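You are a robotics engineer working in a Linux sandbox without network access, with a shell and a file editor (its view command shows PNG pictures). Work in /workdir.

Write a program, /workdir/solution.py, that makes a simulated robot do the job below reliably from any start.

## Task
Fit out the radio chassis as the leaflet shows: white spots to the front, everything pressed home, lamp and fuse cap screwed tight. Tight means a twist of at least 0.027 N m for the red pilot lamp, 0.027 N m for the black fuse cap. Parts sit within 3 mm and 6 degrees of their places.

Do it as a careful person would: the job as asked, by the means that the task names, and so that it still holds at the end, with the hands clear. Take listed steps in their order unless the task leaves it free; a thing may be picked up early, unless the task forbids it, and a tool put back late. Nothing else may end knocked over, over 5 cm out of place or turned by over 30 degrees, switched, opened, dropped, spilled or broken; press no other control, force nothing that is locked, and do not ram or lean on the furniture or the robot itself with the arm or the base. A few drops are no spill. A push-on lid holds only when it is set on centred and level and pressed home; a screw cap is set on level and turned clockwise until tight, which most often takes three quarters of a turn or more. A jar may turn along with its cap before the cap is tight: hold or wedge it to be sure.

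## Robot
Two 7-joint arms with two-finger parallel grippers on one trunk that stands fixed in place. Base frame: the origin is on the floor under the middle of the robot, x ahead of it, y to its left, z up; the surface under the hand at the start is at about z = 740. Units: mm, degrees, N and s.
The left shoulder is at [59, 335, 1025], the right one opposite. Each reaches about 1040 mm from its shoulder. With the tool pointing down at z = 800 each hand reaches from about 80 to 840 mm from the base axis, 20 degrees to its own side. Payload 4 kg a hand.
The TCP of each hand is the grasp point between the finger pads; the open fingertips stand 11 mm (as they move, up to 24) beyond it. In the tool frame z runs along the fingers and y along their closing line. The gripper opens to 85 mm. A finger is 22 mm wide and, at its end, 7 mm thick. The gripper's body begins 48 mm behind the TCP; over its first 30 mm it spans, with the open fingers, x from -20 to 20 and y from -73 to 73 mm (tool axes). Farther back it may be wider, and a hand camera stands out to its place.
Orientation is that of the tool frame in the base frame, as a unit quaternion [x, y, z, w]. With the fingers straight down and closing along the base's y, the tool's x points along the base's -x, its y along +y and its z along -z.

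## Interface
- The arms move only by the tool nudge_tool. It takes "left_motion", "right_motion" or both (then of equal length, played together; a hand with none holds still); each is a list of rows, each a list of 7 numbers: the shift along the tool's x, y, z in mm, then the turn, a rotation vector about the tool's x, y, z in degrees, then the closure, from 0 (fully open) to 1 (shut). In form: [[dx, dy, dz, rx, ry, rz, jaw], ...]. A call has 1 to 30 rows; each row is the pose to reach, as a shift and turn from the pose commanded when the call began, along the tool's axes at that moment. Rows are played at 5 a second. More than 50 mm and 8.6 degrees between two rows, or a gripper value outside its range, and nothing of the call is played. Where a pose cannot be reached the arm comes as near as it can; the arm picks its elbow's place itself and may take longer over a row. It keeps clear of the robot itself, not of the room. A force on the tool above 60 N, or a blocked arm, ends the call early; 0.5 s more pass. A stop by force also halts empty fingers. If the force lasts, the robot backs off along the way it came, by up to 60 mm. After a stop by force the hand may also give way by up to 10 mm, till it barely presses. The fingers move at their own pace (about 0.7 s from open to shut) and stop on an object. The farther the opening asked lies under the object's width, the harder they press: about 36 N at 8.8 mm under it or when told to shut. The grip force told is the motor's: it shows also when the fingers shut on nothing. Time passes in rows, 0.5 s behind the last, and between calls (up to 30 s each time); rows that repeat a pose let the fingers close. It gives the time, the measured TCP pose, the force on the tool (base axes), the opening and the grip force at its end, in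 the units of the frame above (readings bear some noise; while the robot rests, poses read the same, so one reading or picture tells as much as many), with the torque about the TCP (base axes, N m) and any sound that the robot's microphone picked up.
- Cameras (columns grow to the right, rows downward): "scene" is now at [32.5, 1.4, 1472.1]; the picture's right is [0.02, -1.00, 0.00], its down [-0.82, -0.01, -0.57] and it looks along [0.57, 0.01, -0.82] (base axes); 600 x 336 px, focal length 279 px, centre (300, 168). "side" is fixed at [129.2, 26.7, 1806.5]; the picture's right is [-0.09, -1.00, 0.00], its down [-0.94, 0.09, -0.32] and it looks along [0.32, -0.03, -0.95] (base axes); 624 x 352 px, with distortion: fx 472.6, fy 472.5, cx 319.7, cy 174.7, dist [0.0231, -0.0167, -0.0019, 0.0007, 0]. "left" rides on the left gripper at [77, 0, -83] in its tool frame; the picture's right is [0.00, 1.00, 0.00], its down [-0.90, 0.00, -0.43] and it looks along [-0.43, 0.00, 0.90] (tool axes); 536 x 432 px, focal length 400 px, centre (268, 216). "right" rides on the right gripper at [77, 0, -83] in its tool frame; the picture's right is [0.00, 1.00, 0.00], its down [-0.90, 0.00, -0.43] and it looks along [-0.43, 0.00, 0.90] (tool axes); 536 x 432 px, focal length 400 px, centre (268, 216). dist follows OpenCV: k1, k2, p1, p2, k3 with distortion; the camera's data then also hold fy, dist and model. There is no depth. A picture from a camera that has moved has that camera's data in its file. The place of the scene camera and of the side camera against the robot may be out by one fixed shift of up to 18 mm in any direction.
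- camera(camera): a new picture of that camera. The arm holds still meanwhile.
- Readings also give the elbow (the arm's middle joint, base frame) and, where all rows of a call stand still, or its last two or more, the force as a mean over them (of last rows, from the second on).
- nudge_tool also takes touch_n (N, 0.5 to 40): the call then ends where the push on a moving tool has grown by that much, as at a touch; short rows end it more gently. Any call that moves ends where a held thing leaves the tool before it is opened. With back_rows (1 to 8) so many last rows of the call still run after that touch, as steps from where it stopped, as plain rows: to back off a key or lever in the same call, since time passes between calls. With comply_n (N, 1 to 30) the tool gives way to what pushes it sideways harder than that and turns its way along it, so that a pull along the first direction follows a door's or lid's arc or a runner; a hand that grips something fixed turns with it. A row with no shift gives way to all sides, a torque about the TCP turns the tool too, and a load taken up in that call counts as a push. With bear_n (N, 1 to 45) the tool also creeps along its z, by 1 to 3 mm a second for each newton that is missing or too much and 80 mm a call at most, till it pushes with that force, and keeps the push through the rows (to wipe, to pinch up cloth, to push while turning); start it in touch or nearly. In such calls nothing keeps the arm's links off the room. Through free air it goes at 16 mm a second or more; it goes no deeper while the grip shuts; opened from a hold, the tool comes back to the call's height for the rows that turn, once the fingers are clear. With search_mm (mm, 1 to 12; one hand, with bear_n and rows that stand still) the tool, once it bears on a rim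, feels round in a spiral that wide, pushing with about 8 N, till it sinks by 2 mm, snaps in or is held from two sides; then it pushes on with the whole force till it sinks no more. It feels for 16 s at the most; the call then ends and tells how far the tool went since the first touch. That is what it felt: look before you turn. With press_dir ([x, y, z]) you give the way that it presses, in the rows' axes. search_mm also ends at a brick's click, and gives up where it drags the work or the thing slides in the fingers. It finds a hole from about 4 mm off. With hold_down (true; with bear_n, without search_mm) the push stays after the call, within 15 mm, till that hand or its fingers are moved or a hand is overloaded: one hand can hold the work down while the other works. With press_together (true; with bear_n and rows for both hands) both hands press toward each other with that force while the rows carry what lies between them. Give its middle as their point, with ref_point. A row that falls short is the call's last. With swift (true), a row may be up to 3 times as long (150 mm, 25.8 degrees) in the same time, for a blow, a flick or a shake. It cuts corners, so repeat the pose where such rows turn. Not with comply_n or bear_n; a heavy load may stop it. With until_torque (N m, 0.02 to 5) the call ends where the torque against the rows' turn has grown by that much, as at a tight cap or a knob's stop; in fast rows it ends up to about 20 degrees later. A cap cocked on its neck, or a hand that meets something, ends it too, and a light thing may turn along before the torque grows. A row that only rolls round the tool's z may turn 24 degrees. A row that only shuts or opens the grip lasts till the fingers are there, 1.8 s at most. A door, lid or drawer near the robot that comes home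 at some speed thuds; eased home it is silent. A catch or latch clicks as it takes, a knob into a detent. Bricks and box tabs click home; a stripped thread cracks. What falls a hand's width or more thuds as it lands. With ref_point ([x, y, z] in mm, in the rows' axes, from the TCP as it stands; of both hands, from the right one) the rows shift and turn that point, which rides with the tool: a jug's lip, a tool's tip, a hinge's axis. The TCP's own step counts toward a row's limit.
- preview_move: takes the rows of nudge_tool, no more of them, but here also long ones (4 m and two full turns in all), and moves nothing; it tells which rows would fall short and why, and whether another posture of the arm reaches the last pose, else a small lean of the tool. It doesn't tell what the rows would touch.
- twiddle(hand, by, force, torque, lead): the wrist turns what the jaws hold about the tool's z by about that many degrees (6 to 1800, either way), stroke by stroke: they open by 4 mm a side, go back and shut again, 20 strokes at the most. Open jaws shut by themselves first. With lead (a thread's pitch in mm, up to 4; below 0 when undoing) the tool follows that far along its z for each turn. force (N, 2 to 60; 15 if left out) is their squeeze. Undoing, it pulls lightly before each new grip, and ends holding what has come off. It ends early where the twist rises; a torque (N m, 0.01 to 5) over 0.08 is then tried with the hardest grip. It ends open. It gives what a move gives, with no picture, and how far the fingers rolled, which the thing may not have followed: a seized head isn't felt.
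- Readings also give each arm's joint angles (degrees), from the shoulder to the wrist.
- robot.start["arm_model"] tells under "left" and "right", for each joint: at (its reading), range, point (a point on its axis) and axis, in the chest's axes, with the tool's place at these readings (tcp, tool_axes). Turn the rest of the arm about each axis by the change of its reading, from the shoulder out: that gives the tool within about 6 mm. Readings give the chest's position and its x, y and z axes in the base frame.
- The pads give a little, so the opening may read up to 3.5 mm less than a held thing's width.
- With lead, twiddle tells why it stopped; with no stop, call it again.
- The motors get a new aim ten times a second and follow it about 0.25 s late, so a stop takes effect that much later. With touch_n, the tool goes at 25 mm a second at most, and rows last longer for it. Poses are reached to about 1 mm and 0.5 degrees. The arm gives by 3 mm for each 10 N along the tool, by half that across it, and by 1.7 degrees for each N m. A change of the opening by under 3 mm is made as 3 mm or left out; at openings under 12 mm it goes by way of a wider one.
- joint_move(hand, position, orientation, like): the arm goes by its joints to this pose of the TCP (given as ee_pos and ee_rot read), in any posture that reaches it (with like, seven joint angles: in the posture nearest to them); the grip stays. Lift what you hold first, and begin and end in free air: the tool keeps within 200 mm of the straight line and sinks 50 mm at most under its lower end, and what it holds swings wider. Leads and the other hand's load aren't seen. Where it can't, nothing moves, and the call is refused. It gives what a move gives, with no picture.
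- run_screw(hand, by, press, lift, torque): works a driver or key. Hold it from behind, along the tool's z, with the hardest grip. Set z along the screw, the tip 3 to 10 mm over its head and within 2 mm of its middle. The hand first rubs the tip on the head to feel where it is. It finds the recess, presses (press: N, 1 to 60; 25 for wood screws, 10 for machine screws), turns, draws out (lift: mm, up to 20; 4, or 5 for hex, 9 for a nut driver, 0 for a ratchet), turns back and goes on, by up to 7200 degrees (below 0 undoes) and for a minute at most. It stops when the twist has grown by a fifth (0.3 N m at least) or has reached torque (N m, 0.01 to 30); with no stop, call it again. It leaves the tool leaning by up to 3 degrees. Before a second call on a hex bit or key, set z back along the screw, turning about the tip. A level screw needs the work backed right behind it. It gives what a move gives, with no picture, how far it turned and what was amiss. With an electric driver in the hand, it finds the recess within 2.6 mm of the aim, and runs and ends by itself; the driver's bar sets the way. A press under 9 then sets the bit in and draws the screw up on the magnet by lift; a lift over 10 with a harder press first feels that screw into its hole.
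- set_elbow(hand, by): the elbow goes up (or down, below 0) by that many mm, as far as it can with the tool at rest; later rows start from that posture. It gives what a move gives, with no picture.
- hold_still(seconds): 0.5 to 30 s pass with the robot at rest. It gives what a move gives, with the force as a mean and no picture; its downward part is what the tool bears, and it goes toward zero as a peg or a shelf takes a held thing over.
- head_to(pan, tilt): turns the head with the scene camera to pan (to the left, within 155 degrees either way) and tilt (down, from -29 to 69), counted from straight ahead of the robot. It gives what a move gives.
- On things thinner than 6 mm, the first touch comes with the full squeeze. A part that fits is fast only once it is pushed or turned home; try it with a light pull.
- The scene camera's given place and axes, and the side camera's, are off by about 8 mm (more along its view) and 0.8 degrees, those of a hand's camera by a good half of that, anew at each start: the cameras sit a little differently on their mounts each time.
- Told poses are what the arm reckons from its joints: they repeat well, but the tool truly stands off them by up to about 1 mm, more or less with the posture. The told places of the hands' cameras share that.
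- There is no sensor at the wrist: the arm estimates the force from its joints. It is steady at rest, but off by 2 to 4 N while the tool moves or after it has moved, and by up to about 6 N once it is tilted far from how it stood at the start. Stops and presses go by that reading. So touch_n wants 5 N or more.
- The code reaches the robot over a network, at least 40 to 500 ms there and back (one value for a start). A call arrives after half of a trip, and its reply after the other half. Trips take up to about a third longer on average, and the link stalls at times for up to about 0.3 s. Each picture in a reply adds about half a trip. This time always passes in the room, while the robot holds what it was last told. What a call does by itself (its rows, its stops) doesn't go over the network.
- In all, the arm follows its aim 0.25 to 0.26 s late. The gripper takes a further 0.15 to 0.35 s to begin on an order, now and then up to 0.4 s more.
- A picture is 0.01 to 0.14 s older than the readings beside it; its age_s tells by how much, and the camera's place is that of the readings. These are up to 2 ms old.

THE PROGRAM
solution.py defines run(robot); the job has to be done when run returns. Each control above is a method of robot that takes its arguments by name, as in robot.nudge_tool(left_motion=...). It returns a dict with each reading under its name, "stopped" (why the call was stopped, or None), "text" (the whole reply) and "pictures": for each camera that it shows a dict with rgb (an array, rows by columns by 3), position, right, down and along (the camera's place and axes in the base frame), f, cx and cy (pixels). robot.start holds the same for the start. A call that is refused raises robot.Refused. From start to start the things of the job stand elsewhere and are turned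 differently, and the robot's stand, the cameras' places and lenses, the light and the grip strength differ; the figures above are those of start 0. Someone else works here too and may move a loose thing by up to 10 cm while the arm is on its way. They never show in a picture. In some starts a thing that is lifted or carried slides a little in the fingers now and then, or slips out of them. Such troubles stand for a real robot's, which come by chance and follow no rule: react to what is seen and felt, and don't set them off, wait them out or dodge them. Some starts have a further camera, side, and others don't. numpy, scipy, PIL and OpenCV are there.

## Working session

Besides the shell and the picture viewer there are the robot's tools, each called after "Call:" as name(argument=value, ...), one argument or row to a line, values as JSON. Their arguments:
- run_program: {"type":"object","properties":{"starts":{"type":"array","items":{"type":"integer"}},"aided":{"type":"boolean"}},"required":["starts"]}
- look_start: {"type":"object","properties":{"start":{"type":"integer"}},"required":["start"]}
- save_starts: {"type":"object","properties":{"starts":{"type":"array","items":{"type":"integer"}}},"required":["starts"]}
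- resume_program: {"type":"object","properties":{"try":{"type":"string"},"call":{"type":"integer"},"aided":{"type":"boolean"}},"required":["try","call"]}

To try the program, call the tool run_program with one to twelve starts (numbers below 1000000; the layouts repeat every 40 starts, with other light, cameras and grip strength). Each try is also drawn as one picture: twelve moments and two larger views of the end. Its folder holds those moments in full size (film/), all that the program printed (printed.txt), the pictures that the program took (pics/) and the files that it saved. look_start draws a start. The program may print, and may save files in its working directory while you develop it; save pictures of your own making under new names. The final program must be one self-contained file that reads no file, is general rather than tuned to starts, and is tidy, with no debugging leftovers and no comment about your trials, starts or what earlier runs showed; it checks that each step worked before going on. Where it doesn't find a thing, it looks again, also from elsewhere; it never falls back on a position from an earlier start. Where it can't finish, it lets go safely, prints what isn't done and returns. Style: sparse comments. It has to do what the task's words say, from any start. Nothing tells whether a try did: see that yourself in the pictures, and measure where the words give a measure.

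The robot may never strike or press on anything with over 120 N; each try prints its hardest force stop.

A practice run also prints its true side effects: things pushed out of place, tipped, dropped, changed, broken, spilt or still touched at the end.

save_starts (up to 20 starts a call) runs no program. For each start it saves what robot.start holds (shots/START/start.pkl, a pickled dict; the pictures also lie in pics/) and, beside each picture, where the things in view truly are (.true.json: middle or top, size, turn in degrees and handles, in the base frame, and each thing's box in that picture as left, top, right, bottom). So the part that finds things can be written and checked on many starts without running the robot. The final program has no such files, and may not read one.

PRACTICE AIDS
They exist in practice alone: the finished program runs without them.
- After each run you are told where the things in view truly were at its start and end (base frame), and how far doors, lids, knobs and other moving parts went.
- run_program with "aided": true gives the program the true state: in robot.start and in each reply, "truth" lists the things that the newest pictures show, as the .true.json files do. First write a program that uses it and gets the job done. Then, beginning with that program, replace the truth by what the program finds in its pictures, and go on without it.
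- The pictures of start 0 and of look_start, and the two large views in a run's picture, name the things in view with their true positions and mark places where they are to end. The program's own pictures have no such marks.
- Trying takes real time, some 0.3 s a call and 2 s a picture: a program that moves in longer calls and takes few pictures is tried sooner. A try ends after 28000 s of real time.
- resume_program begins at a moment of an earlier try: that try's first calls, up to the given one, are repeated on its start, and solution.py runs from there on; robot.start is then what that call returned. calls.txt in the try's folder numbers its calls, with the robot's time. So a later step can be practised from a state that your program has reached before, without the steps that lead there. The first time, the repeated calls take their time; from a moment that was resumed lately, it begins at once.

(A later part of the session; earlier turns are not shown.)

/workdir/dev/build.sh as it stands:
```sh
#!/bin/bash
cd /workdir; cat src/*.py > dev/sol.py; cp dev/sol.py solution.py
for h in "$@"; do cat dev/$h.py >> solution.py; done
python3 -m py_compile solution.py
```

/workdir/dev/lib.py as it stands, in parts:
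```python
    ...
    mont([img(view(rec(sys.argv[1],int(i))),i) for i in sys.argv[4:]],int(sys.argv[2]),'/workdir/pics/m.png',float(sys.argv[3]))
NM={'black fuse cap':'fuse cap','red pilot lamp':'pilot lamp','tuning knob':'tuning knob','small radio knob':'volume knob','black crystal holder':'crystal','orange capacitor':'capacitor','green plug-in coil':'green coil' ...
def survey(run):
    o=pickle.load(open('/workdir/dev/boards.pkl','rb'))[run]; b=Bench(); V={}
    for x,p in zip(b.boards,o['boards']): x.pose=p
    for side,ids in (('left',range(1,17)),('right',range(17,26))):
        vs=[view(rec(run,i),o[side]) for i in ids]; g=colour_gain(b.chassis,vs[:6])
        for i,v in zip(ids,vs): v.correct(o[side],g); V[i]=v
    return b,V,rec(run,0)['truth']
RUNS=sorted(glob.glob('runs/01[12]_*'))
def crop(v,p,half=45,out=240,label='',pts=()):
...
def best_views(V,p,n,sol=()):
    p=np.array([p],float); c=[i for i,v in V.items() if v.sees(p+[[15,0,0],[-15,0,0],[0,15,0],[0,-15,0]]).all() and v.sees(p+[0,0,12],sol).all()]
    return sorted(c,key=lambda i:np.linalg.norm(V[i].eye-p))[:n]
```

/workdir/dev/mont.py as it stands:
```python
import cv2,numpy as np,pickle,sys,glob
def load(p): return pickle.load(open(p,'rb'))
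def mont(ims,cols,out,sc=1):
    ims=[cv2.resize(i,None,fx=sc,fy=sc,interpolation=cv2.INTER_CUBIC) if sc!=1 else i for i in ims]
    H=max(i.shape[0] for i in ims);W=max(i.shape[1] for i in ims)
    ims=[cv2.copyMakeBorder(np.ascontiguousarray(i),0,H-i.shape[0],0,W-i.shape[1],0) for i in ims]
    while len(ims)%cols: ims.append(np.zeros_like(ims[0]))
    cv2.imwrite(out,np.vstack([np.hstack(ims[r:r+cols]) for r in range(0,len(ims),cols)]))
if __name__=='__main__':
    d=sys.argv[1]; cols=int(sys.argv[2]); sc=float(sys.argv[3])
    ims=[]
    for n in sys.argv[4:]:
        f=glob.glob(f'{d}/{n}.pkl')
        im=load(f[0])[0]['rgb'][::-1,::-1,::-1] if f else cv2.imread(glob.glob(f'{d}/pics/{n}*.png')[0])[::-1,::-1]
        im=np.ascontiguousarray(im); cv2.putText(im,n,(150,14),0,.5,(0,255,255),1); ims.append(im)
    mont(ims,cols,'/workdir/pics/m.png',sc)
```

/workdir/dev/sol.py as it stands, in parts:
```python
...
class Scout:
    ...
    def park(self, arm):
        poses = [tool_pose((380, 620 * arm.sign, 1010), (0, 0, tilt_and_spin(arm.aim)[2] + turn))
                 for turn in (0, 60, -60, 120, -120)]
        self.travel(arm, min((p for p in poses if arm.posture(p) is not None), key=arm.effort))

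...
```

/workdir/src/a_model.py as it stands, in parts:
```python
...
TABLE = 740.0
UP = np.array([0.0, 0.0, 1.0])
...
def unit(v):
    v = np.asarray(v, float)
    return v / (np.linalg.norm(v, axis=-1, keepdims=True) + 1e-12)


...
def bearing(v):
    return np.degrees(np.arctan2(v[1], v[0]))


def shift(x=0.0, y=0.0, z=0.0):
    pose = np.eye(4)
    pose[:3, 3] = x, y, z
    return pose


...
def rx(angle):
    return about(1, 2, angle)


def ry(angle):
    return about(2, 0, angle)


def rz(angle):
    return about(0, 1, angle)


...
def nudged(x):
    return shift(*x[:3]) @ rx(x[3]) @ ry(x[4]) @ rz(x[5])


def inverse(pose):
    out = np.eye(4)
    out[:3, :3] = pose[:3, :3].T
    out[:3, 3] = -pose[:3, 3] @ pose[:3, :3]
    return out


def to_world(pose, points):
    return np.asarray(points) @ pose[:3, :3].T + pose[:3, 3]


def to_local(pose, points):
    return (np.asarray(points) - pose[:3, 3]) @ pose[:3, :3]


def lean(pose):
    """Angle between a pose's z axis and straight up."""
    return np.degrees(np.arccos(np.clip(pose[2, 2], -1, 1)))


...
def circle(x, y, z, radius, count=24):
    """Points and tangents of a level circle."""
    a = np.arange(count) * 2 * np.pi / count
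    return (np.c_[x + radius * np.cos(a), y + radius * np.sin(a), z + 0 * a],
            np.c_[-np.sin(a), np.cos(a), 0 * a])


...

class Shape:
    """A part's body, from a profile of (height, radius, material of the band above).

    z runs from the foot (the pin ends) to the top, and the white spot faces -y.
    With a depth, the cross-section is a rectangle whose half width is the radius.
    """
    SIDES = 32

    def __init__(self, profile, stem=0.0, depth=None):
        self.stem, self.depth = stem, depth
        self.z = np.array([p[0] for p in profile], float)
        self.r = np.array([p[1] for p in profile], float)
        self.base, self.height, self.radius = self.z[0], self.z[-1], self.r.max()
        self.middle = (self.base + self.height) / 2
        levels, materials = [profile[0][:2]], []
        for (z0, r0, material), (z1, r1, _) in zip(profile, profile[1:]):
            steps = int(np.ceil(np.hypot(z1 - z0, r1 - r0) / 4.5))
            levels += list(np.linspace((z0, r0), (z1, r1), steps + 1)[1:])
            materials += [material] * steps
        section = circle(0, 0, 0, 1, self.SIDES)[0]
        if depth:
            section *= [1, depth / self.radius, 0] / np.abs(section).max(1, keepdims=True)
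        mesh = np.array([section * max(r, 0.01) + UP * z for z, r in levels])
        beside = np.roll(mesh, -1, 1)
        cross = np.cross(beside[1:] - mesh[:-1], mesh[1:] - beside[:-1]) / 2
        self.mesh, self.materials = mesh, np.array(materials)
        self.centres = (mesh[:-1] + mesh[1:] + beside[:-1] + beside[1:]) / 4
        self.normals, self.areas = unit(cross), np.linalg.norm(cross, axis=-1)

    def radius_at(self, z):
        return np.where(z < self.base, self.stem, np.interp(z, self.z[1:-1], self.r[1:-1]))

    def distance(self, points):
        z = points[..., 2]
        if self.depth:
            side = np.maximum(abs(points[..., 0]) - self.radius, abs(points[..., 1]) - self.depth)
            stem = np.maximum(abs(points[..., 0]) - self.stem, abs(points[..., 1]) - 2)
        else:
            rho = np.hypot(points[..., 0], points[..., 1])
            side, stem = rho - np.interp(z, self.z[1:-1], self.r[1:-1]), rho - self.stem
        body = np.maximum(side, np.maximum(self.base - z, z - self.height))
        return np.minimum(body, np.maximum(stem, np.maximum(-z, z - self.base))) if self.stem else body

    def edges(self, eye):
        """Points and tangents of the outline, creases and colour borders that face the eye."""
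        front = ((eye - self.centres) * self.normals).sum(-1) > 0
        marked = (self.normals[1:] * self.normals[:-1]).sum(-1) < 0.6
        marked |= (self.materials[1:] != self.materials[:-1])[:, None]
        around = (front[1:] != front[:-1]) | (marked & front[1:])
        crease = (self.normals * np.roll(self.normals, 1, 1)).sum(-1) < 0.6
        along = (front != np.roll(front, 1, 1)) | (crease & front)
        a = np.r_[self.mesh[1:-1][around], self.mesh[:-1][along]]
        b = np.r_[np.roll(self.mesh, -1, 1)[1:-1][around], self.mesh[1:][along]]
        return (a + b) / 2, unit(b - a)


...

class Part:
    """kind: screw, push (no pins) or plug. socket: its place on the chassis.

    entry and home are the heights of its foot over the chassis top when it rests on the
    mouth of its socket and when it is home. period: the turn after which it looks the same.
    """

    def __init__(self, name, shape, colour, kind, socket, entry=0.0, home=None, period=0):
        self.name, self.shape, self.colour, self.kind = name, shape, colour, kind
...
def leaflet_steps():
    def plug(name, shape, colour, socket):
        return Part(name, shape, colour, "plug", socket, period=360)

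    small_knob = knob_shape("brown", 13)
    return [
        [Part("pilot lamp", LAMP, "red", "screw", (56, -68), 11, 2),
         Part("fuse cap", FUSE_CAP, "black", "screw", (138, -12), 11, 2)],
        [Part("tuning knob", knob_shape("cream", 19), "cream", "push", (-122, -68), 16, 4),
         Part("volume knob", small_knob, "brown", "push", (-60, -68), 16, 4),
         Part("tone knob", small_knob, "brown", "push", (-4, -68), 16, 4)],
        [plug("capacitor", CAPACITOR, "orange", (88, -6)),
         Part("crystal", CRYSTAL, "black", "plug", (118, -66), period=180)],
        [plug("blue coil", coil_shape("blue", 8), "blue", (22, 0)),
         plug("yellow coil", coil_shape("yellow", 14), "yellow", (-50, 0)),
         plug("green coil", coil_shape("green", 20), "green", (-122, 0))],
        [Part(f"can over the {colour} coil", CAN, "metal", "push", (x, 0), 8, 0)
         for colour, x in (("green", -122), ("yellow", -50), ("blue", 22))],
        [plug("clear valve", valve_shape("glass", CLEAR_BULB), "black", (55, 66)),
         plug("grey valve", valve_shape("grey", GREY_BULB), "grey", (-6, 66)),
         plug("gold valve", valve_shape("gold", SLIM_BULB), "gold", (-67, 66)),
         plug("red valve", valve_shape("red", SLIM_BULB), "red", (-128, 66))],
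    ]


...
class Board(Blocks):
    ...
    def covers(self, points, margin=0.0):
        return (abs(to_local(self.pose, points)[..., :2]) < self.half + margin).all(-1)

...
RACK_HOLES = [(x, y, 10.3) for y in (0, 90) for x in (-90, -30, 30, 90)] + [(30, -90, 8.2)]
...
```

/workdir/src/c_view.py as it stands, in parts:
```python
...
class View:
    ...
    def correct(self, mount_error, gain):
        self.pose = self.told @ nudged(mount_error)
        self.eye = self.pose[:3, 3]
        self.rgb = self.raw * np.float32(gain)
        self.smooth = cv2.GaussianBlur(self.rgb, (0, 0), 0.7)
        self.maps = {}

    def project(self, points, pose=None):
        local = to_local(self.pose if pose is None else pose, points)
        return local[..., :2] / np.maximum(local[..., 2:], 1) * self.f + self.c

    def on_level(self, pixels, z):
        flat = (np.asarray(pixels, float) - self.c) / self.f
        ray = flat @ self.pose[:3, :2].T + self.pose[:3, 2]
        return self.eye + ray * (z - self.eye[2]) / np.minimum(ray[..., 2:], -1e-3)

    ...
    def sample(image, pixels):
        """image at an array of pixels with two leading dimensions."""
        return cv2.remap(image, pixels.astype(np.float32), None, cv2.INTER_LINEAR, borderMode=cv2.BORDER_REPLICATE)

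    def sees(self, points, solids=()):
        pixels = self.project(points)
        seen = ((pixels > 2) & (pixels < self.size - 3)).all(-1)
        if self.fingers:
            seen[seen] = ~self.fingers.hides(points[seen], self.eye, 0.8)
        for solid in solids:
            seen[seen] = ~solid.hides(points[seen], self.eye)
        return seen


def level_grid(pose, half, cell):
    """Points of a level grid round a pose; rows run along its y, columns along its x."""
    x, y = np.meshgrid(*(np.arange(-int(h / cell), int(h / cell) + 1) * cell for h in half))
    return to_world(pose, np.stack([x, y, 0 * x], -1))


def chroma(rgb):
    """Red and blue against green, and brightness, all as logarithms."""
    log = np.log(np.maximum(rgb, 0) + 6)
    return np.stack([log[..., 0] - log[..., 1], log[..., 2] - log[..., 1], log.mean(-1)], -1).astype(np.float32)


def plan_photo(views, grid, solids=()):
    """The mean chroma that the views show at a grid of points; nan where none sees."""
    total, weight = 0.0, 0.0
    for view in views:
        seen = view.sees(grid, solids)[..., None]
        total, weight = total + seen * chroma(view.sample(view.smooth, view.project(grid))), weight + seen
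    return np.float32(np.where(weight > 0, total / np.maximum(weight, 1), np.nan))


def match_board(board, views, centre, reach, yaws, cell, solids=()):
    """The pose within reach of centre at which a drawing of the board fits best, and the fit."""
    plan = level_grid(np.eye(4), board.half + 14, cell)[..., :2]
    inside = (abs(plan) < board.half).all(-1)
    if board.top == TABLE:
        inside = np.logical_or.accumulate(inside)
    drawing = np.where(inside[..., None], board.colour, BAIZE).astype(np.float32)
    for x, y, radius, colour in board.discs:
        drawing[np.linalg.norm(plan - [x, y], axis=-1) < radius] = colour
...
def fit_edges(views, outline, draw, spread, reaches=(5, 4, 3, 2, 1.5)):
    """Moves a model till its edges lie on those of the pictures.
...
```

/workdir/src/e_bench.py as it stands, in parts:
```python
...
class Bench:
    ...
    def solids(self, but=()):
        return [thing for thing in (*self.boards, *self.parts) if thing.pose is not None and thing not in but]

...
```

View /workdir/pics/m.png

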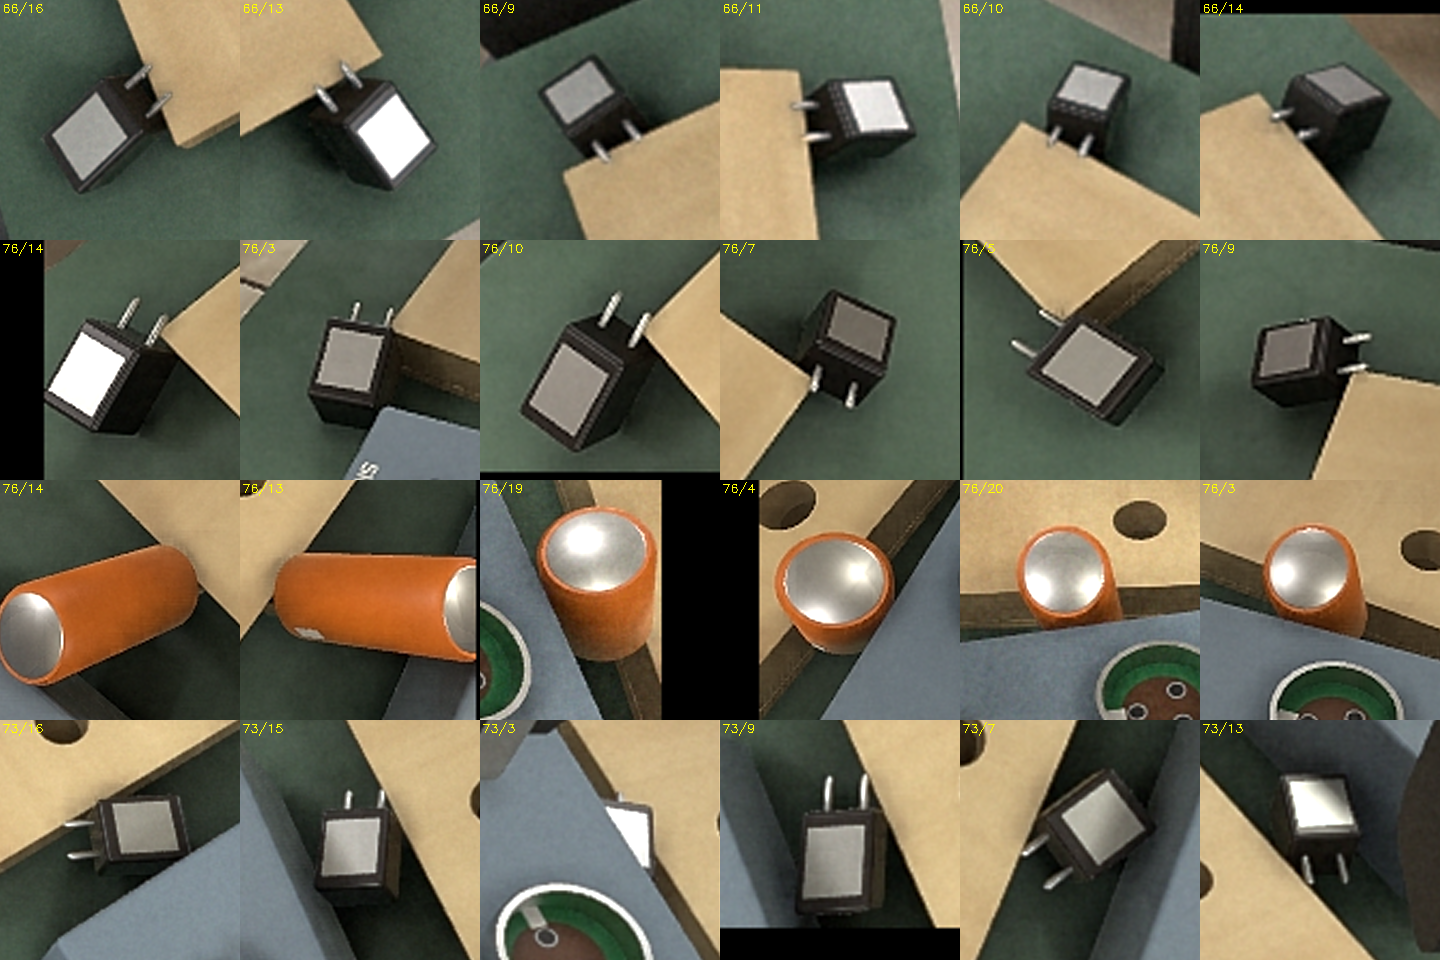

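```bash
cd /workdir
python3 - <<'EOF'
p='src/a_model.py'; s=open(p).read()
a=s.index('class Shape:'); b=s.index('class Part:')
s=s[:a]+'''class Shape:
    """A part's body, from a profile of (height, radius, material of the band above).

    z runs from the foot (the pin ends) to the top, and the white spot faces -y. stem is the
    radius that the pins or the thread take up. With a depth, the cross-section is a
    rectangle whose half width is the radius.
    """

    def __init__(self, profile, stem=0.0, depth=None):
        self.stem, self.depth = stem, depth
        self.z, self.r = np.array([p[:2] for p in profile], float).T
        self.base, self.height, self.radius = self.z[0], self.z[-1], self.r.max()
        self.middle = (self.base + self.height) / 2
        levels, materials = [profile[0][:2]], []
        for (z0, r0, material), (z1, r1, _) in zip(profile, profile[1:]):
            steps = int(np.ceil(np.hypot(z1 - z0, r1 - r0) / 4.5))
            levels += list(np.linspace((z0, r0), (z1, r1), steps + 1)[1:])
            materials += [material] * steps
        section = circle(0, 0, 0, 1, 32)[0]
        if depth:
            side = np.array([(1, y, 0) for y in (-1, -0.77, -0.5, -0.25, 0, 0.25, 0.5, 0.77)])
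            section = np.concatenate([to_world(rz(90 * i), side) for i in range(4)]) * [1, depth / self.radius, 0]
        mesh = np.array([section * max(r, 0.01) + UP * z for z, r in levels])
        beside = np.roll(mesh, -1, 1)
        cross = np.cross(beside[1:] - mesh[:-1], mesh[1:] - beside[:-1]) / 2
        self.mesh, self.materials = mesh, np.repeat(np.array(materials)[:, None], 32, 1)
        self.centres = (mesh[:-1] + mesh[1:] + beside[:-1] + beside[1:]) / 4
        self.normals, self.areas = unit(cross), np.linalg.norm(cross, axis=-1)
        if depth:
            self.materials[abs(self.centres[..., 0]) > 0.77 * self.radius] = profile[0][2]
        pins = section * [stem, 2 if depth else stem, 0]
        self.hull = np.r_[mesh[:, ::2].reshape(-1, 3), pins[::4]]
        self.pins = np.concatenate([0.7 * pins[::4] + UP * z for z in (2, 5, 8)]) if stem else np.zeros((0, 3))

    def radius_at(self, z):
        return np.interp(z, self.z[1:-1], self.r[1:-1])

    def distance(self, points):
        z = points[..., 2]
        if self.depth:
            side = np.maximum(abs(points[..., 0]) - self.radius, abs(points[..., 1]) - self.depth)
            stem = np.maximum(abs(points[..., 0]) - self.stem, abs(points[..., 1]) - 2)
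        else:
            rho = np.hypot(points[..., 0], points[..., 1])
            side, stem = rho - self.radius_at(z), rho - self.stem
        body = np.maximum(side, np.maximum(self.base - z, z - self.height))
        return np.minimum(body, np.maximum(stem, np.maximum(-z, z - self.base))) if self.stem else body

    def edges(self, eye):
        """Points and tangents of the outline, creases and colour borders that the eye sees."""
        front = ((eye - self.centres) * self.normals).sum(-1) > 0
        marked = (self.normals[1:] * self.normals[:-1]).sum(-1) < 0.6
        marked |= self.materials[1:] != self.materials[:-1]
        around = (front[1:] != front[:-1]) | (marked & front[1:])
        marked = (self.normals * np.roll(self.normals, 1, 1)).sum(-1) < 0.6
        marked |= self.materials != np.roll(self.materials, 1, 1)
        along = (front != np.roll(front, 1, 1)) | (marked & front)
        a = np.r_[self.mesh[1:-1][around], self.mesh[:-1][along]]
        b = np.r_[np.roll(self.mesh, -1, 1)[1:-1][around], self.mesh[1:][along]]
        points = (a + b) / 2
        rays = points[:, None] + unit(eye - points)[:, None] * np.arange(8, 70, 8)[:, None]
        free = self.distance(rays).min(1) > -0.3
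        return points[free], unit(b - a)[free]


def valve_shape(material, bulb):
    base = [(13, 0, "black"), (13, 14.5, "black"), (33, 14.5, "black"), (33, 13.8, material)]
    return Shape(base + [(z, r, material) for z, r in bulb], stem=10)


def coil_shape(material, winding):
    return Shape([(13, 0, material), (13, 14, material), (31, 14, "copper"), (31 + winding, 14, material),
                  (64, 14, material), (64, 0, None)], stem=9.5)


def knob_shape(material, radius):
    return Shape([(0, 0, material), (0, radius, material), (13, radius - 0.8, material),
                  (17, radius - 1.8, material), (18, radius / 2, material), (18, 0, None)])


SLIM_BULB = [(42, 14.5), (64, 16.5), (70, 16.2), (78, 12.2), (86, 11.3), (91, 8.8), (94, 4.8), (95, 0)]
GREY_BULB = [(42, 15), (68, 19), (76, 18.6), (86, 14), (94, 13.2), (100, 10.2), (104, 5), (105, 0)]
CLEAR_BULB = [(42, 15), (71, 20), (79, 19.6), (90, 14.8), (100, 13.8), (107, 10.6), (111, 5.4), (112, 0)]
LAMP = Shape([(10, 0, "red"), (10, 8, "red"), (23, 8, "red"), (28, 6, "red"), (30.5, 2.8, "red"),
              (31, 0, None)], stem=4.8)
FUSE_CAP = Shape([(10, 0, "black"), (10, 9.4, "black"), (26, 9.2, "black"), (26, 0, None)], stem=4.8)
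CAPACITOR = Shape([(13, 0, "orange"), (13, 15, "orange"), (72.5, 15, "orange"), (73, 12.7, "metal"),
                   (73, 0, None)], stem=9.5)
CRYSTAL = Shape([(11, 0, "black"), (11, 12, "black"), (15.5, 12, "metal"), (36.5, 12, "black"),
                 (41, 12, "black"), (41, 0, None)], stem=7.5, depth=10)
CAN = Shape([(0, 0, "mirror"), (0, 23.5, "mirror"), (61, 23.5, "metal"), (64, 20.5, "metal"), (64, 0, None)])

# The chroma of a material in shade and in gloss, and its spread in hue and in brightness.
MATERIALS = {
    "baize": ((-0.19, -0.20, 3.4), (-0.16, -0.15, 4.5), 0.035, 0.30),
    "wood": ((0.19, -0.37, 4.0), (0.13, -0.28, 5.1), 0.028, 0.25),
    "enamel": ((-0.11, 0.02, 3.8), (-0.07, 0.04, 4.7), 0.028, 0.30),
    "black": ((0.08, -0.16, 3.0), (0.06, -0.06, 3.8), 0.07, 0.25),
    "grey": ((0.04, -0.09, 4.2), (0.01, -0.03, 4.75), 0.03, 0.20),
    "metal": ((0.04, -0.08, 4.6), (0.00, -0.01, 5.6), 0.04, 0.25),
    "cream": ((0.10, -0.29, 4.95), (0.07, -0.22, 5.35), 0.02, 0.15),
    "brown": ((0.38, -0.32, 3.7), (0.24, -0.13, 4.4), 0.06, 0.30),
    "gold": ((0.27, -0.78, 4.2), (0.21, -0.54, 4.65), 0.045, 0.30),
    "yellow": ((0.23, -1.45, 4.4), (0.18, -0.85, 4.7), 0.07, 0.35),
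    "copper": ((0.68, -0.90, 3.8), (0.44, -0.50, 4.5), 0.10, 0.50),
    "orange": ((0.66, -1.10, 4.15), (0.48, -0.52, 4.45), 0.08, 0.35),
    "red": ((1.25, -0.25, 4.0), (0.70, -0.10, 4.4), 0.11, 0.45),
    "green": ((-0.75, -0.52, 4.1), (-0.40, -0.35, 4.5), 0.07, 0.40),
    "blue": ((-0.45, 0.55, 4.2), (-0.22, 0.28, 4.5), 0.07, 0.45),
}


'''+s[b:]
open(p,'w').write(s)

p='src/c_view.py'; s=open(p).read()
s=s.replace('''        return seen


def level_grid''','''        return seen

    def likeness(self, material):
        if material not in self.maps:
            shade, gloss, hue, brightness = map(np.float32, MATERIALS[material])
            spread = np.array([hue, hue, brightness])
            offset, run = (self.chroma - shade) / spread, (gloss - shade) / spread
            offset -= np.clip(offset @ run / (run @ run), 0, 1)[..., None] * run
            self.maps[material] = 1 / (1 + ((offset * offset) @ np.ones(3, np.float32) / 5) ** 2)
        return self.maps[material]

    def evidence(self, material):
        """Per pixel, from 1 where it shows the material to -1 where it shows bare furniture."""
        ground = np.max([self.likeness(m) for m in ("baize", "wood", "enamel")], 0)
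        if material == "pins":
            glint = cv2.morphologyEx(np.log(self.smooth.min(-1) + 15), cv2.MORPH_TOPHAT, np.ones((9, 9)))
            return cv2.blur(cv2.dilate(np.clip(glint * 3 - 0.5, -0.3, 1), np.ones((5, 5))), (5, 5))
        if material == "mirror":
            return 0.5 - 0.3 * ground
        if material == "glass":
            return (0.9 - ground * 1.2) * (np.linalg.norm(self.chroma[..., :2], axis=-1) < 0.42)
        return self.likeness(material) - ground

    def paint(self, image, points, value, rim=3):
        """Fills the outline of a convex body."""
        points = points[to_local(self.pose, points)[:, 2] > 10]
        if len(points) > 2:
            outline = cv2.convexHull(self.project(points).round().astype(np.int32))
            cv2.polylines(cv2.fillConvexPoly(image, outline, value), [outline], True, value, rim)


def level_grid''').replace("        self.maps = {}\n","        self.chroma, self.maps = chroma(self.smooth), {}\n").replace("chroma(view.sample(view.smooth, view.project(grid)))","view.sample(view.chroma, view.project(grid))")
open(p,'w').write(s)
EOF
cat > src/d_find.py <<'EOF'


# ---------------------------------------------------------------- recognising parts

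class Matcher:
    """Rates poses of one shape by how well its colours fit the views.

    masks are 0 on the pixels that belong to other things; solids may stand before the shape.
    """

    def __init__(self, shape, views, masks, solids):
        self.shape, self.views, self.masks, self.solids = shape, views, masks, solids
        self.points = np.float32(np.r_[shape.centres[:, ::2].reshape(-1, 3), shape.pins])
        self.normals = np.float32(np.r_[shape.normals[:, ::2].reshape(-1, 3), 0 * shape.pins])
        self.areas = np.float32(np.r_[2 * shape.areas[:, ::2].ravel(), [0.8 * shape.stem] * len(shape.pins)])
        self.is_pin = ~self.normals.any(1)
        materials = [*shape.materials[:, ::2].ravel(), *["pins"] * len(shape.pins)]
        self.materials, self.layer = np.unique(materials, return_inverse=True)
        self.layers = {}

    def rate(self, poses, sunk=False):
        """The share of the shape that is seen as it should be, less what goes on beyond its outline."""
        fit, seen = np.zeros(len(poses)), np.zeros(len(poses))
        centres = poses[:, :3, 3] + self.shape.middle * poses[:, :3, 2]
        for view, mask in zip(self.views, self.masks):
            chosen = view.sees(centres + 5 * UP, self.solids)
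            if not chosen.any():
                continue
            if view not in self.layers:
                self.layers[view] = np.array([view.evidence(m) * mask for m in self.materials])
            local = np.float32(inverse(view.pose) @ poses[chosen]).transpose(0, 2, 1)
            points, normals = self.points @ local[:, :3, :3] + local[:, None, 3, :3], self.normals @ local[:, :3, :3]
            facing = -np.einsum("hnk,hnk->hn", normals, points) / np.linalg.norm(local[:, None, 3, :3], axis=-1)
            rim = (abs(facing) < 0.2) & ~self.is_pin
            points += 5 * normals * rim[..., None]
            column, row = (np.clip(points[..., k] / points[..., 2] * view.f + view.c[k] + 0.5, 0, view.size[k] - 1)
                           .astype(int) for k in (0, 1))
            value = self.layers[view][self.layer, row, column]
            shown = np.where(self.is_pin, float(not sunk), facing * (facing >= 0.2))
            fit[chosen] += (shown * value - 0.5 * rim * np.maximum(value - 0.3, 0)) @ self.areas
            seen[chosen] += (shown * mask[row, column]) @ self.areas
        return fit / (seen + 0.06 * self.areas.sum())

    def improve(self, pose, spread, sunk=False):
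        """Climbs to the best pose nearby; spread: its shifts and its turns about the base axes."""
        chance = np.random.default_rng(0)
        middle = shift(*to_world(pose, self.shape.middle * UP))
        x, spread = np.zeros(6), np.array(spread, float)
        for _ in range(7):
            tries = x + spread * np.r_[np.zeros((1, 6)), chance.normal(size=(9 * np.count_nonzero(spread), 6))]
            moves = np.tile(np.eye(4), (len(tries), 1, 1))
            moves[:, :3, 3], moves[:, :3, :3] = tries[:, :3], Rotation.from_rotvec(tries[:, 3:], True).as_matrix()
            poses = middle @ moves @ inverse(middle) @ pose
            rating = self.rate(poses, sunk)
            order = np.argsort(-rating)
            x, spread = tries[order[:4]].mean(0), spread * 0.68
        return poses[order[0]], rating[order[0]]


def refine_part(shape, pose, views, solids, spread, frame=np.eye(4), reaches=(6, 4, 3, 2, 1.5)):
    """Fits a part's edges; spread gives its freedom along and about the axes of the frame."""
    pivot = frame.copy()
    pivot[:3, 3] = to_world(pose, shape.middle * UP)
    rest = inverse(pivot) @ pose

    def moved(x):
        return pivot @ nudged(x) @ rest

    def outline(view, x):
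        points, tangents = shape.edges(to_local(moved(x), view.eye))
        seen = view.sees(to_world(moved(x), points), solids)
        return points[seen], tangents[seen]

    x, support, count = fit_edges(views, outline, lambda view, x, points: view.project(to_world(moved(x), points)),
                                  spread, reaches)
    fitted = moved(x)
    if not shape.depth:
        fitted = fitted @ rz(bearing(pose[:3, 0] @ fitted[:3, :3]))
    return fitted, support if count > 15 else 0.0


SPOT_TURNS = np.arange(0, 360, 1.5)


def spot_evidence(part, pose, view, solids):
    """For each turn of the part about its axis: how much a white spot stands out, and how well it could."""
    sites = [(np.array([0, -part.shape.radius_at(22.5), 22.5]), 5 * UP, np.array([0, -1, 0]))]
    if "copper" in part.shape.materials:
        sites.append((np.array([0, -8.5, part.shape.height]), np.array([0, 3.5, 0]), UP))
    poses = np.array([pose @ rz(turn) for turn in SPOT_TURNS])
    across = np.array([2.5, 0, 0])
    steps = (-0.55, 0, 0.55)
    patches = [[(a, b) for b in steps] for a in (*steps, -1.9, 1.9)] + [[(a, b) for a in steps] for b in (-1.5, 1.5)]
    whiteness = np.log(view.smooth.min(-1) + 12)
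    contrasts, weights = [], []
    for centre, along, normal in sites:
        local = centre + np.reshape(patches, (-1, 2)) @ [across, along]
        points = local @ poses[:, :3, :3].transpose(0, 2, 1) + poses[:, None, :3, 3]
        pixels = view.project(points)
        values = view.sample(whiteness, pixels).reshape(len(poses), -1, 3).mean(-1)
        facing = (unit(view.eye - points[:, 4]) * (poses[:, :3, :3] @ normal)).sum(-1)
        width = 5 * facing * view.f / np.linalg.norm(view.eye - points[:, 4], axis=-1)
        rays = to_local(pose, points[:, 4, None] + unit(view.eye - points[:, 4, None]) * np.arange(12, 70, 8)[:, None])
        free = view.sees(points[:, [1, 7]], solids).all(-1) & (part.shape.distance(rays).min(1) > 1)
        contrasts.append(values[:, :3].mean(1) - (values[:, 3:5].max(1) + values[:, 5:].mean(1)) / 2)
        weights.append(free * np.clip((width - 1.5) / 2.5, 0, 1))
    weight = np.sum(weights, 0)
    return np.sum(np.multiply(contrasts, weights), 0) / (weight + 1e-6), weight
EOF
cat >> src/e_bench.py <<'EOF'

    def ground(self, point):
        return max([TABLE] + [board.top for board in self.boards if board.covers(point)])

    def holes(self):
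        return to_world(self.rack.pose, [(x, y, 0) for x, y, _ in RACK_HOLES])

    def seat(self, part, height):
        return self.chassis.pose @ shift(*part.socket, height)

    def open_pixels(self, view, part):
        """1 where the part could show, 0 off the table and on things that are known."""
        mask = np.zeros(view.rgb.shape[:2], np.uint8)
        baize = cv2.findNonZero(cv2.erode(np.uint8(view.likeness("baize") > 0.7), np.ones((5, 5))))
        if baize is not None:
            cv2.polylines(cv2.fillConvexPoly(mask, cv2.convexHull(baize), 1), [cv2.convexHull(baize)], True, 1, 25)
        for board in self.boards[:3]:
            view.paint(mask, np.r_[to_world(board.pose, board.corners[0]), to_world(board.pose, board.corners[0]) + 90 * UP], 1)
        bodies = [to_world(blocks.pose, corners) for blocks, first in ((view.fingers, 0), (self.chassis, 1), (self.leaflet, 1))
                  for corners in blocks.corners[first:]]
        bodies += [to_world(other.pose, other.shape.hull) for other in self.parts
                   if other is not part and other.pose is not None]
        for body in bodies:
            view.paint(mask, body, 0)
        mask[[0, -1]] = mask[:, [0, -1]] = 0
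        return mask

    def matcher(self, part, views):
        return Matcher(part.shape, views, [self.open_pixels(view, part) for view in views], [self.chassis])

    def resting_poses(self, part, view, pixel):
        """Ways in which the part could rest on the ray through a pixel, as (poses, sunk in a hole)."""
        shape = part.shape
        spins = range(0, 180, 15) if shape.depth else [0]
        rests = [(shape.depth or shape.radius_at(shape.middle), 90, range(0, 360, 20), False),
                 (shape.middle, 0, spins, False)]
        if shape.height < 80:
            rests.append((shape.height - shape.middle, 180, spins, False))
        if shape.stem:
            rests.append((shape.middle - shape.base, 0, spins, True))
        for (height, tilt, turns, sunk), level in itertools.product(rests, {board.top for board in self.boards}):
            centre = view.on_level(pixel, level + height)
            if sunk and part.kind == "plug":
                hole = min(self.holes(), key=lambda hole: np.linalg.norm(hole - centre)) + height * UP
                centre = hole if np.linalg.norm(hole - centre) < 25 else None
            elif sunk and not self.tray.covers(centre):
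                centre = None
            if centre is not None and self.ground(centre) == level:
                yield np.array([shift(*centre) @ rz(turn) @ rx(tilt) @ shift(z=-shape.middle) for turn in turns]), sunk

    def recognise(self, part, views, near, reach):
        """The best pose of the part within reach of a point, and its rating."""
        matcher = self.matcher(part, views)
        guesses = []
        for view, mask in zip(views, matcher.masks):
            blobs = cv2.morphologyEx(np.uint8(view.evidence(part.colour) * mask > 0.4), cv2.MORPH_OPEN, np.ones((3, 3)))
            _, _, sizes, pixels = cv2.connectedComponentsWithStats(blobs)
            for i in [i for i in np.argsort(-sizes[:, 4]) if i and sizes[i, 4] > 35][:14]:
                if np.linalg.norm((view.on_level(pixels[i], TABLE + 40) - near)[:2]) < reach:
                    guesses += self.resting_poses(part, view, pixels[i])
        rated, places = [], set()
        for poses, sunk in guesses:
            place = (*(to_world(poses[0], part.shape.middle * UP) // 7), round(lean(poses[0])))
            if place not in places:
                places.add(place)
                rating = matcher.rate(poses, sunk)
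                rated.append((rating.max(), poses[rating.argmax()], sunk))
        if not rated:
            return None, 0.0
        rated.sort(key=lambda guess: -guess[0])
        starts = []
        for _, pose, sunk in rated:
            if len(starts) < 4 and all(np.linalg.norm(pose - other) > 12 for other, _ in starts):
                starts.append((pose, sunk))
        results = [(*matcher.improve(pose, (1, 1, 0, 0, 0, 5) if sunk and part.kind == "plug" else (5, 5, 0, 0, 0, 12), sunk), sunk)
                   for pose, sunk in starts]
        pose, rating, sunk = max(results, key=lambda result: result[1] + 0.03 * (result[0][2, 2] + result[2]))
        if not sunk:
            flipped = pose @ shift(z=2 * part.shape.middle) @ ry(180)
            for start, spread, gain in ((flipped, (3, 3, 0, 0, 0, 4), 0.0), (None, (3, 3, 5, 12, 12, 6), 0.06)):
                other, other_rating = matcher.improve(pose if start is None else start, spread)
                if other_rating + 0.03 * other[2, 2] > rating + 0.03 * pose[2, 2] + gain:
                    pose, rating = other, other_rating
        return pose, rating
EOF
dev/build.sh; cat > dev/t_find.py <<'EOF'
from lib import *
ORDER=['can over the green coil','can over the yellow coil','can over the blue coil','tuning knob','volume knob','tone knob','pilot lamp','fuse cap','red valve','blue coil','green coil','yellow coil','gold valve','capacitor','grey valve','clear valve','crystal']
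out={}
for run in [r for r in RUNS if len(sys.argv)<2 or r[-2:] in sys.argv[1:]]:
    b,V,T=survey(run); P={p.name:p for p in b.parts}; t=time.time(); line=run[-2:]; ims=[]
    for k,n in enumerate(ORDER):
        p=P[n]; vs=[V[i] for i in (range(23,26) if k<8 else range(7,13))]
        pose,r=b.recognise(p,vs,(b.tray if k<8 else b.rack).pose[:3,3],380)
        if pose is None: line+=f' {n[:6]}:NONE'; continue
        p2,sup=refine_part(p.shape,pose,vs,b.solids(),(2,2,1,2,2,3))
        p.pose=p2; c=to_world(p2,UP*p.shape.height/2)
        tt=[(np.linalg.norm(c-x['centre']),abs(lean(p2)-x['tilt'])) for x in T if x['name'] in NM and P[NM[x['name']]].shape is p.shape]
        e=min(tt) if tt else (0,0)
        line+=f" {n[:3]}{r*100:.0f}/{sup*100:.0f}"+(f"[{e[0]:.0f},{e[1]:.0f}]" if e[0]>2.5 or e[1]>6 else '')
        if k>=8:
            i=best_views({i:V[i] for i in range(7,17)},p.centre,1)[0]; ims.append(crop(V[i],p.centre,65,200,run[-2:]+n,[(to_world(p2,np.r_[p.shape.edges(to_local(p2,V[i].eye))[0],p.shape.pins[:8]]),(255,255,0))]))
    print(line,round(time.time()-t,1)); out[run]=ims,{p.name:p.pose for p in b.parts}
pickle.dump(out,open('/tmp/found.pkl','wb'))
EOF
python3 dev/t_find.py
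```

```text
53 can61/64 can43/15[160,0] can35/24[181,90] tun60/84 vol76/43[4,89] ton72/36[4,90] pil70/86 fus56/48[360,0] red85/90 blu68/92 gre79/72 yel75/92 gol59/80 cap78/82 gre60/77 cle62/73 cry62/82 4.5
62 can62/68 can33/19[20,90] can30/9[332,0] tun46/79 vol76/48[4,89] ton69/35[4,90] pil68/78 fus45/86 red60/65 blu60/78 gre77/74 yel24/33[292,87] gol45/71 cap73/74 gre74/73 cle62/27 cry65/36[3,14] 4.4
42 can61/61 can54/36[198,59] can49/22[362,26] tun64/68[1,16] vol76/53[4,90] ton71/41[4,90] pil66/75 fus59/98 red85/81 blu64/87 gre70/78 yel69/81 gol82/88 cap87/91 gre53/71 cle64/15 cry70/53 4.3
44 can33/17[17,90] can33/14[12,90] can32/13[26,90] tun60/75 vol75/32[4,90] ton68/36[4,90] pil68/59 fus46/90 red62/75 blu80/83 gre59/72 yel71/86 gol75/84[3,2] cap82/83 gre52/76 cle61/24 cry51/43[3,2] 4.4
49 can33/17[28,90] can59/71 can33/16[21,90] tun40/73[2,8] vol83/62[2,179] ton72/45[4,91] pil66/80 fus54/95 red62/70 blu76/88 gre43/34[14,59] yel70/86 gol84/86 cap86/82 gre65/77 cle59/19 cry40/38[284,89] 4.5
56 can66/65 can47/18[351,0] can33/13[22,90] tun55/82 vol75/37[4,90] ton70/39[4,91] pil68/71 fus57/36[315,90] red83/91 blu65/89 gre69/79 yel72/91 gol75/89 cap83/86 gre73/87 cle64/19 cry61/41[175,1] 4.7
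58 can47/34[106,1] can66/59 can45/22[186,0] tun46/85 vol76/41[4,90] ton77/75[1,179] pil67/57 fus59/88 red61/72 blu79/86 gre70/79 yel27/35[96,90] gol41/74 cap76/82 gre52/72 cle61/66 cry76/50[3,2] 4.6
63 can68/70 can33/19[19,90] can32/15[23,90] tun18/23[10,90] vol75/43[3,90] ton68/32[4,90] pil67/69 fus62/21[238,90] red77/78 blu83/87[3,1] gre68/83 yel71/86 gol59/82[3,1] cap85/91 gre59/82 cle62/17 cry70/75 4.7
66 can67/59 can55/27[210,27] can47/18[153,68] tun58/58[2,19] vol71/39[4,90] ton81/85[6,167] pil67/79 fus62/26[283,180] red78/86 blu66/90 gre47/36[14,56] yel70/82 gol75/91 cap73/83 gre53/74 cle59/16 cry53/21[295,81] 4.6
67 can58/73 can63/64 can47/6[174,0] tun43/81 vol83/54[2,180] ton67/39[4,90] pil67/74 fus72/57[329,90] red82/91 blu82/80 gre67/89 yel70/87 gol82/87 cap74/84 gre57/79 cle69/47 cry84/60 5.0
70 can66/52 can33/11[24,90] can33/15[19,90] tun32/86 vol87/87[7,168] ton84/82[7,164] pil70/67 fus65/18[281,90] red62/76 blu81/88 gre71/79 yel23/37[205,88] gol47/79 cap79/81 gre58/74 cle62/23 cry67/75[3,4] 5.2
73 can68/50 can33/19[20,90] can33/15[26,90] tun53/80 vol76/33[3,90] ton82/81[6,165] pil67/81 fus52/89 red62/72 blu63/88 gre76/76[3,2] yel72/86 gol85/84 cap78/87 gre57/74 cle44/60 cry83/53 5.0
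76 can65/76 can62/78 can33/19[24,90] tun26/86 vol77/40[4,90] ton76/72[1,179] pil69/93 fus53/97 red83/83 blu72/81 gre69/82 yel73/87 gol60/78 cap78/31[3,149] gre60/77 cle75/67 cry74/53[4,2] 4.9
79 can73/52 can60/57 can34/20[14,89] tun50/61[3,19] vol78/28[4,91] ton73/42[4,90] pil70/59[3,0] fus57/93 red85/87[3,2] blu60/89 gre67/79 yel71/87 gol61/75[3,1] cap74/86 gre74/83 cle67/69 cry79/51[5,9] 5.1
```

```bash
cd /workdir && cat > /tmp/a.py <<'EOF'
import sys;sys.path.insert(0,'dev')
from lib import *
o=pickle.load(open('/tmp/found.pkl','rb'))
ks=[int(a) for a in sys.argv[1:]]
mont([v[0][k] for k in ks for v in o.values() if len(v[0])>k],7,'pics/m.png',1.3)
EOF
python3 /tmp/a.py 7 8
```

```text
(no output)
```

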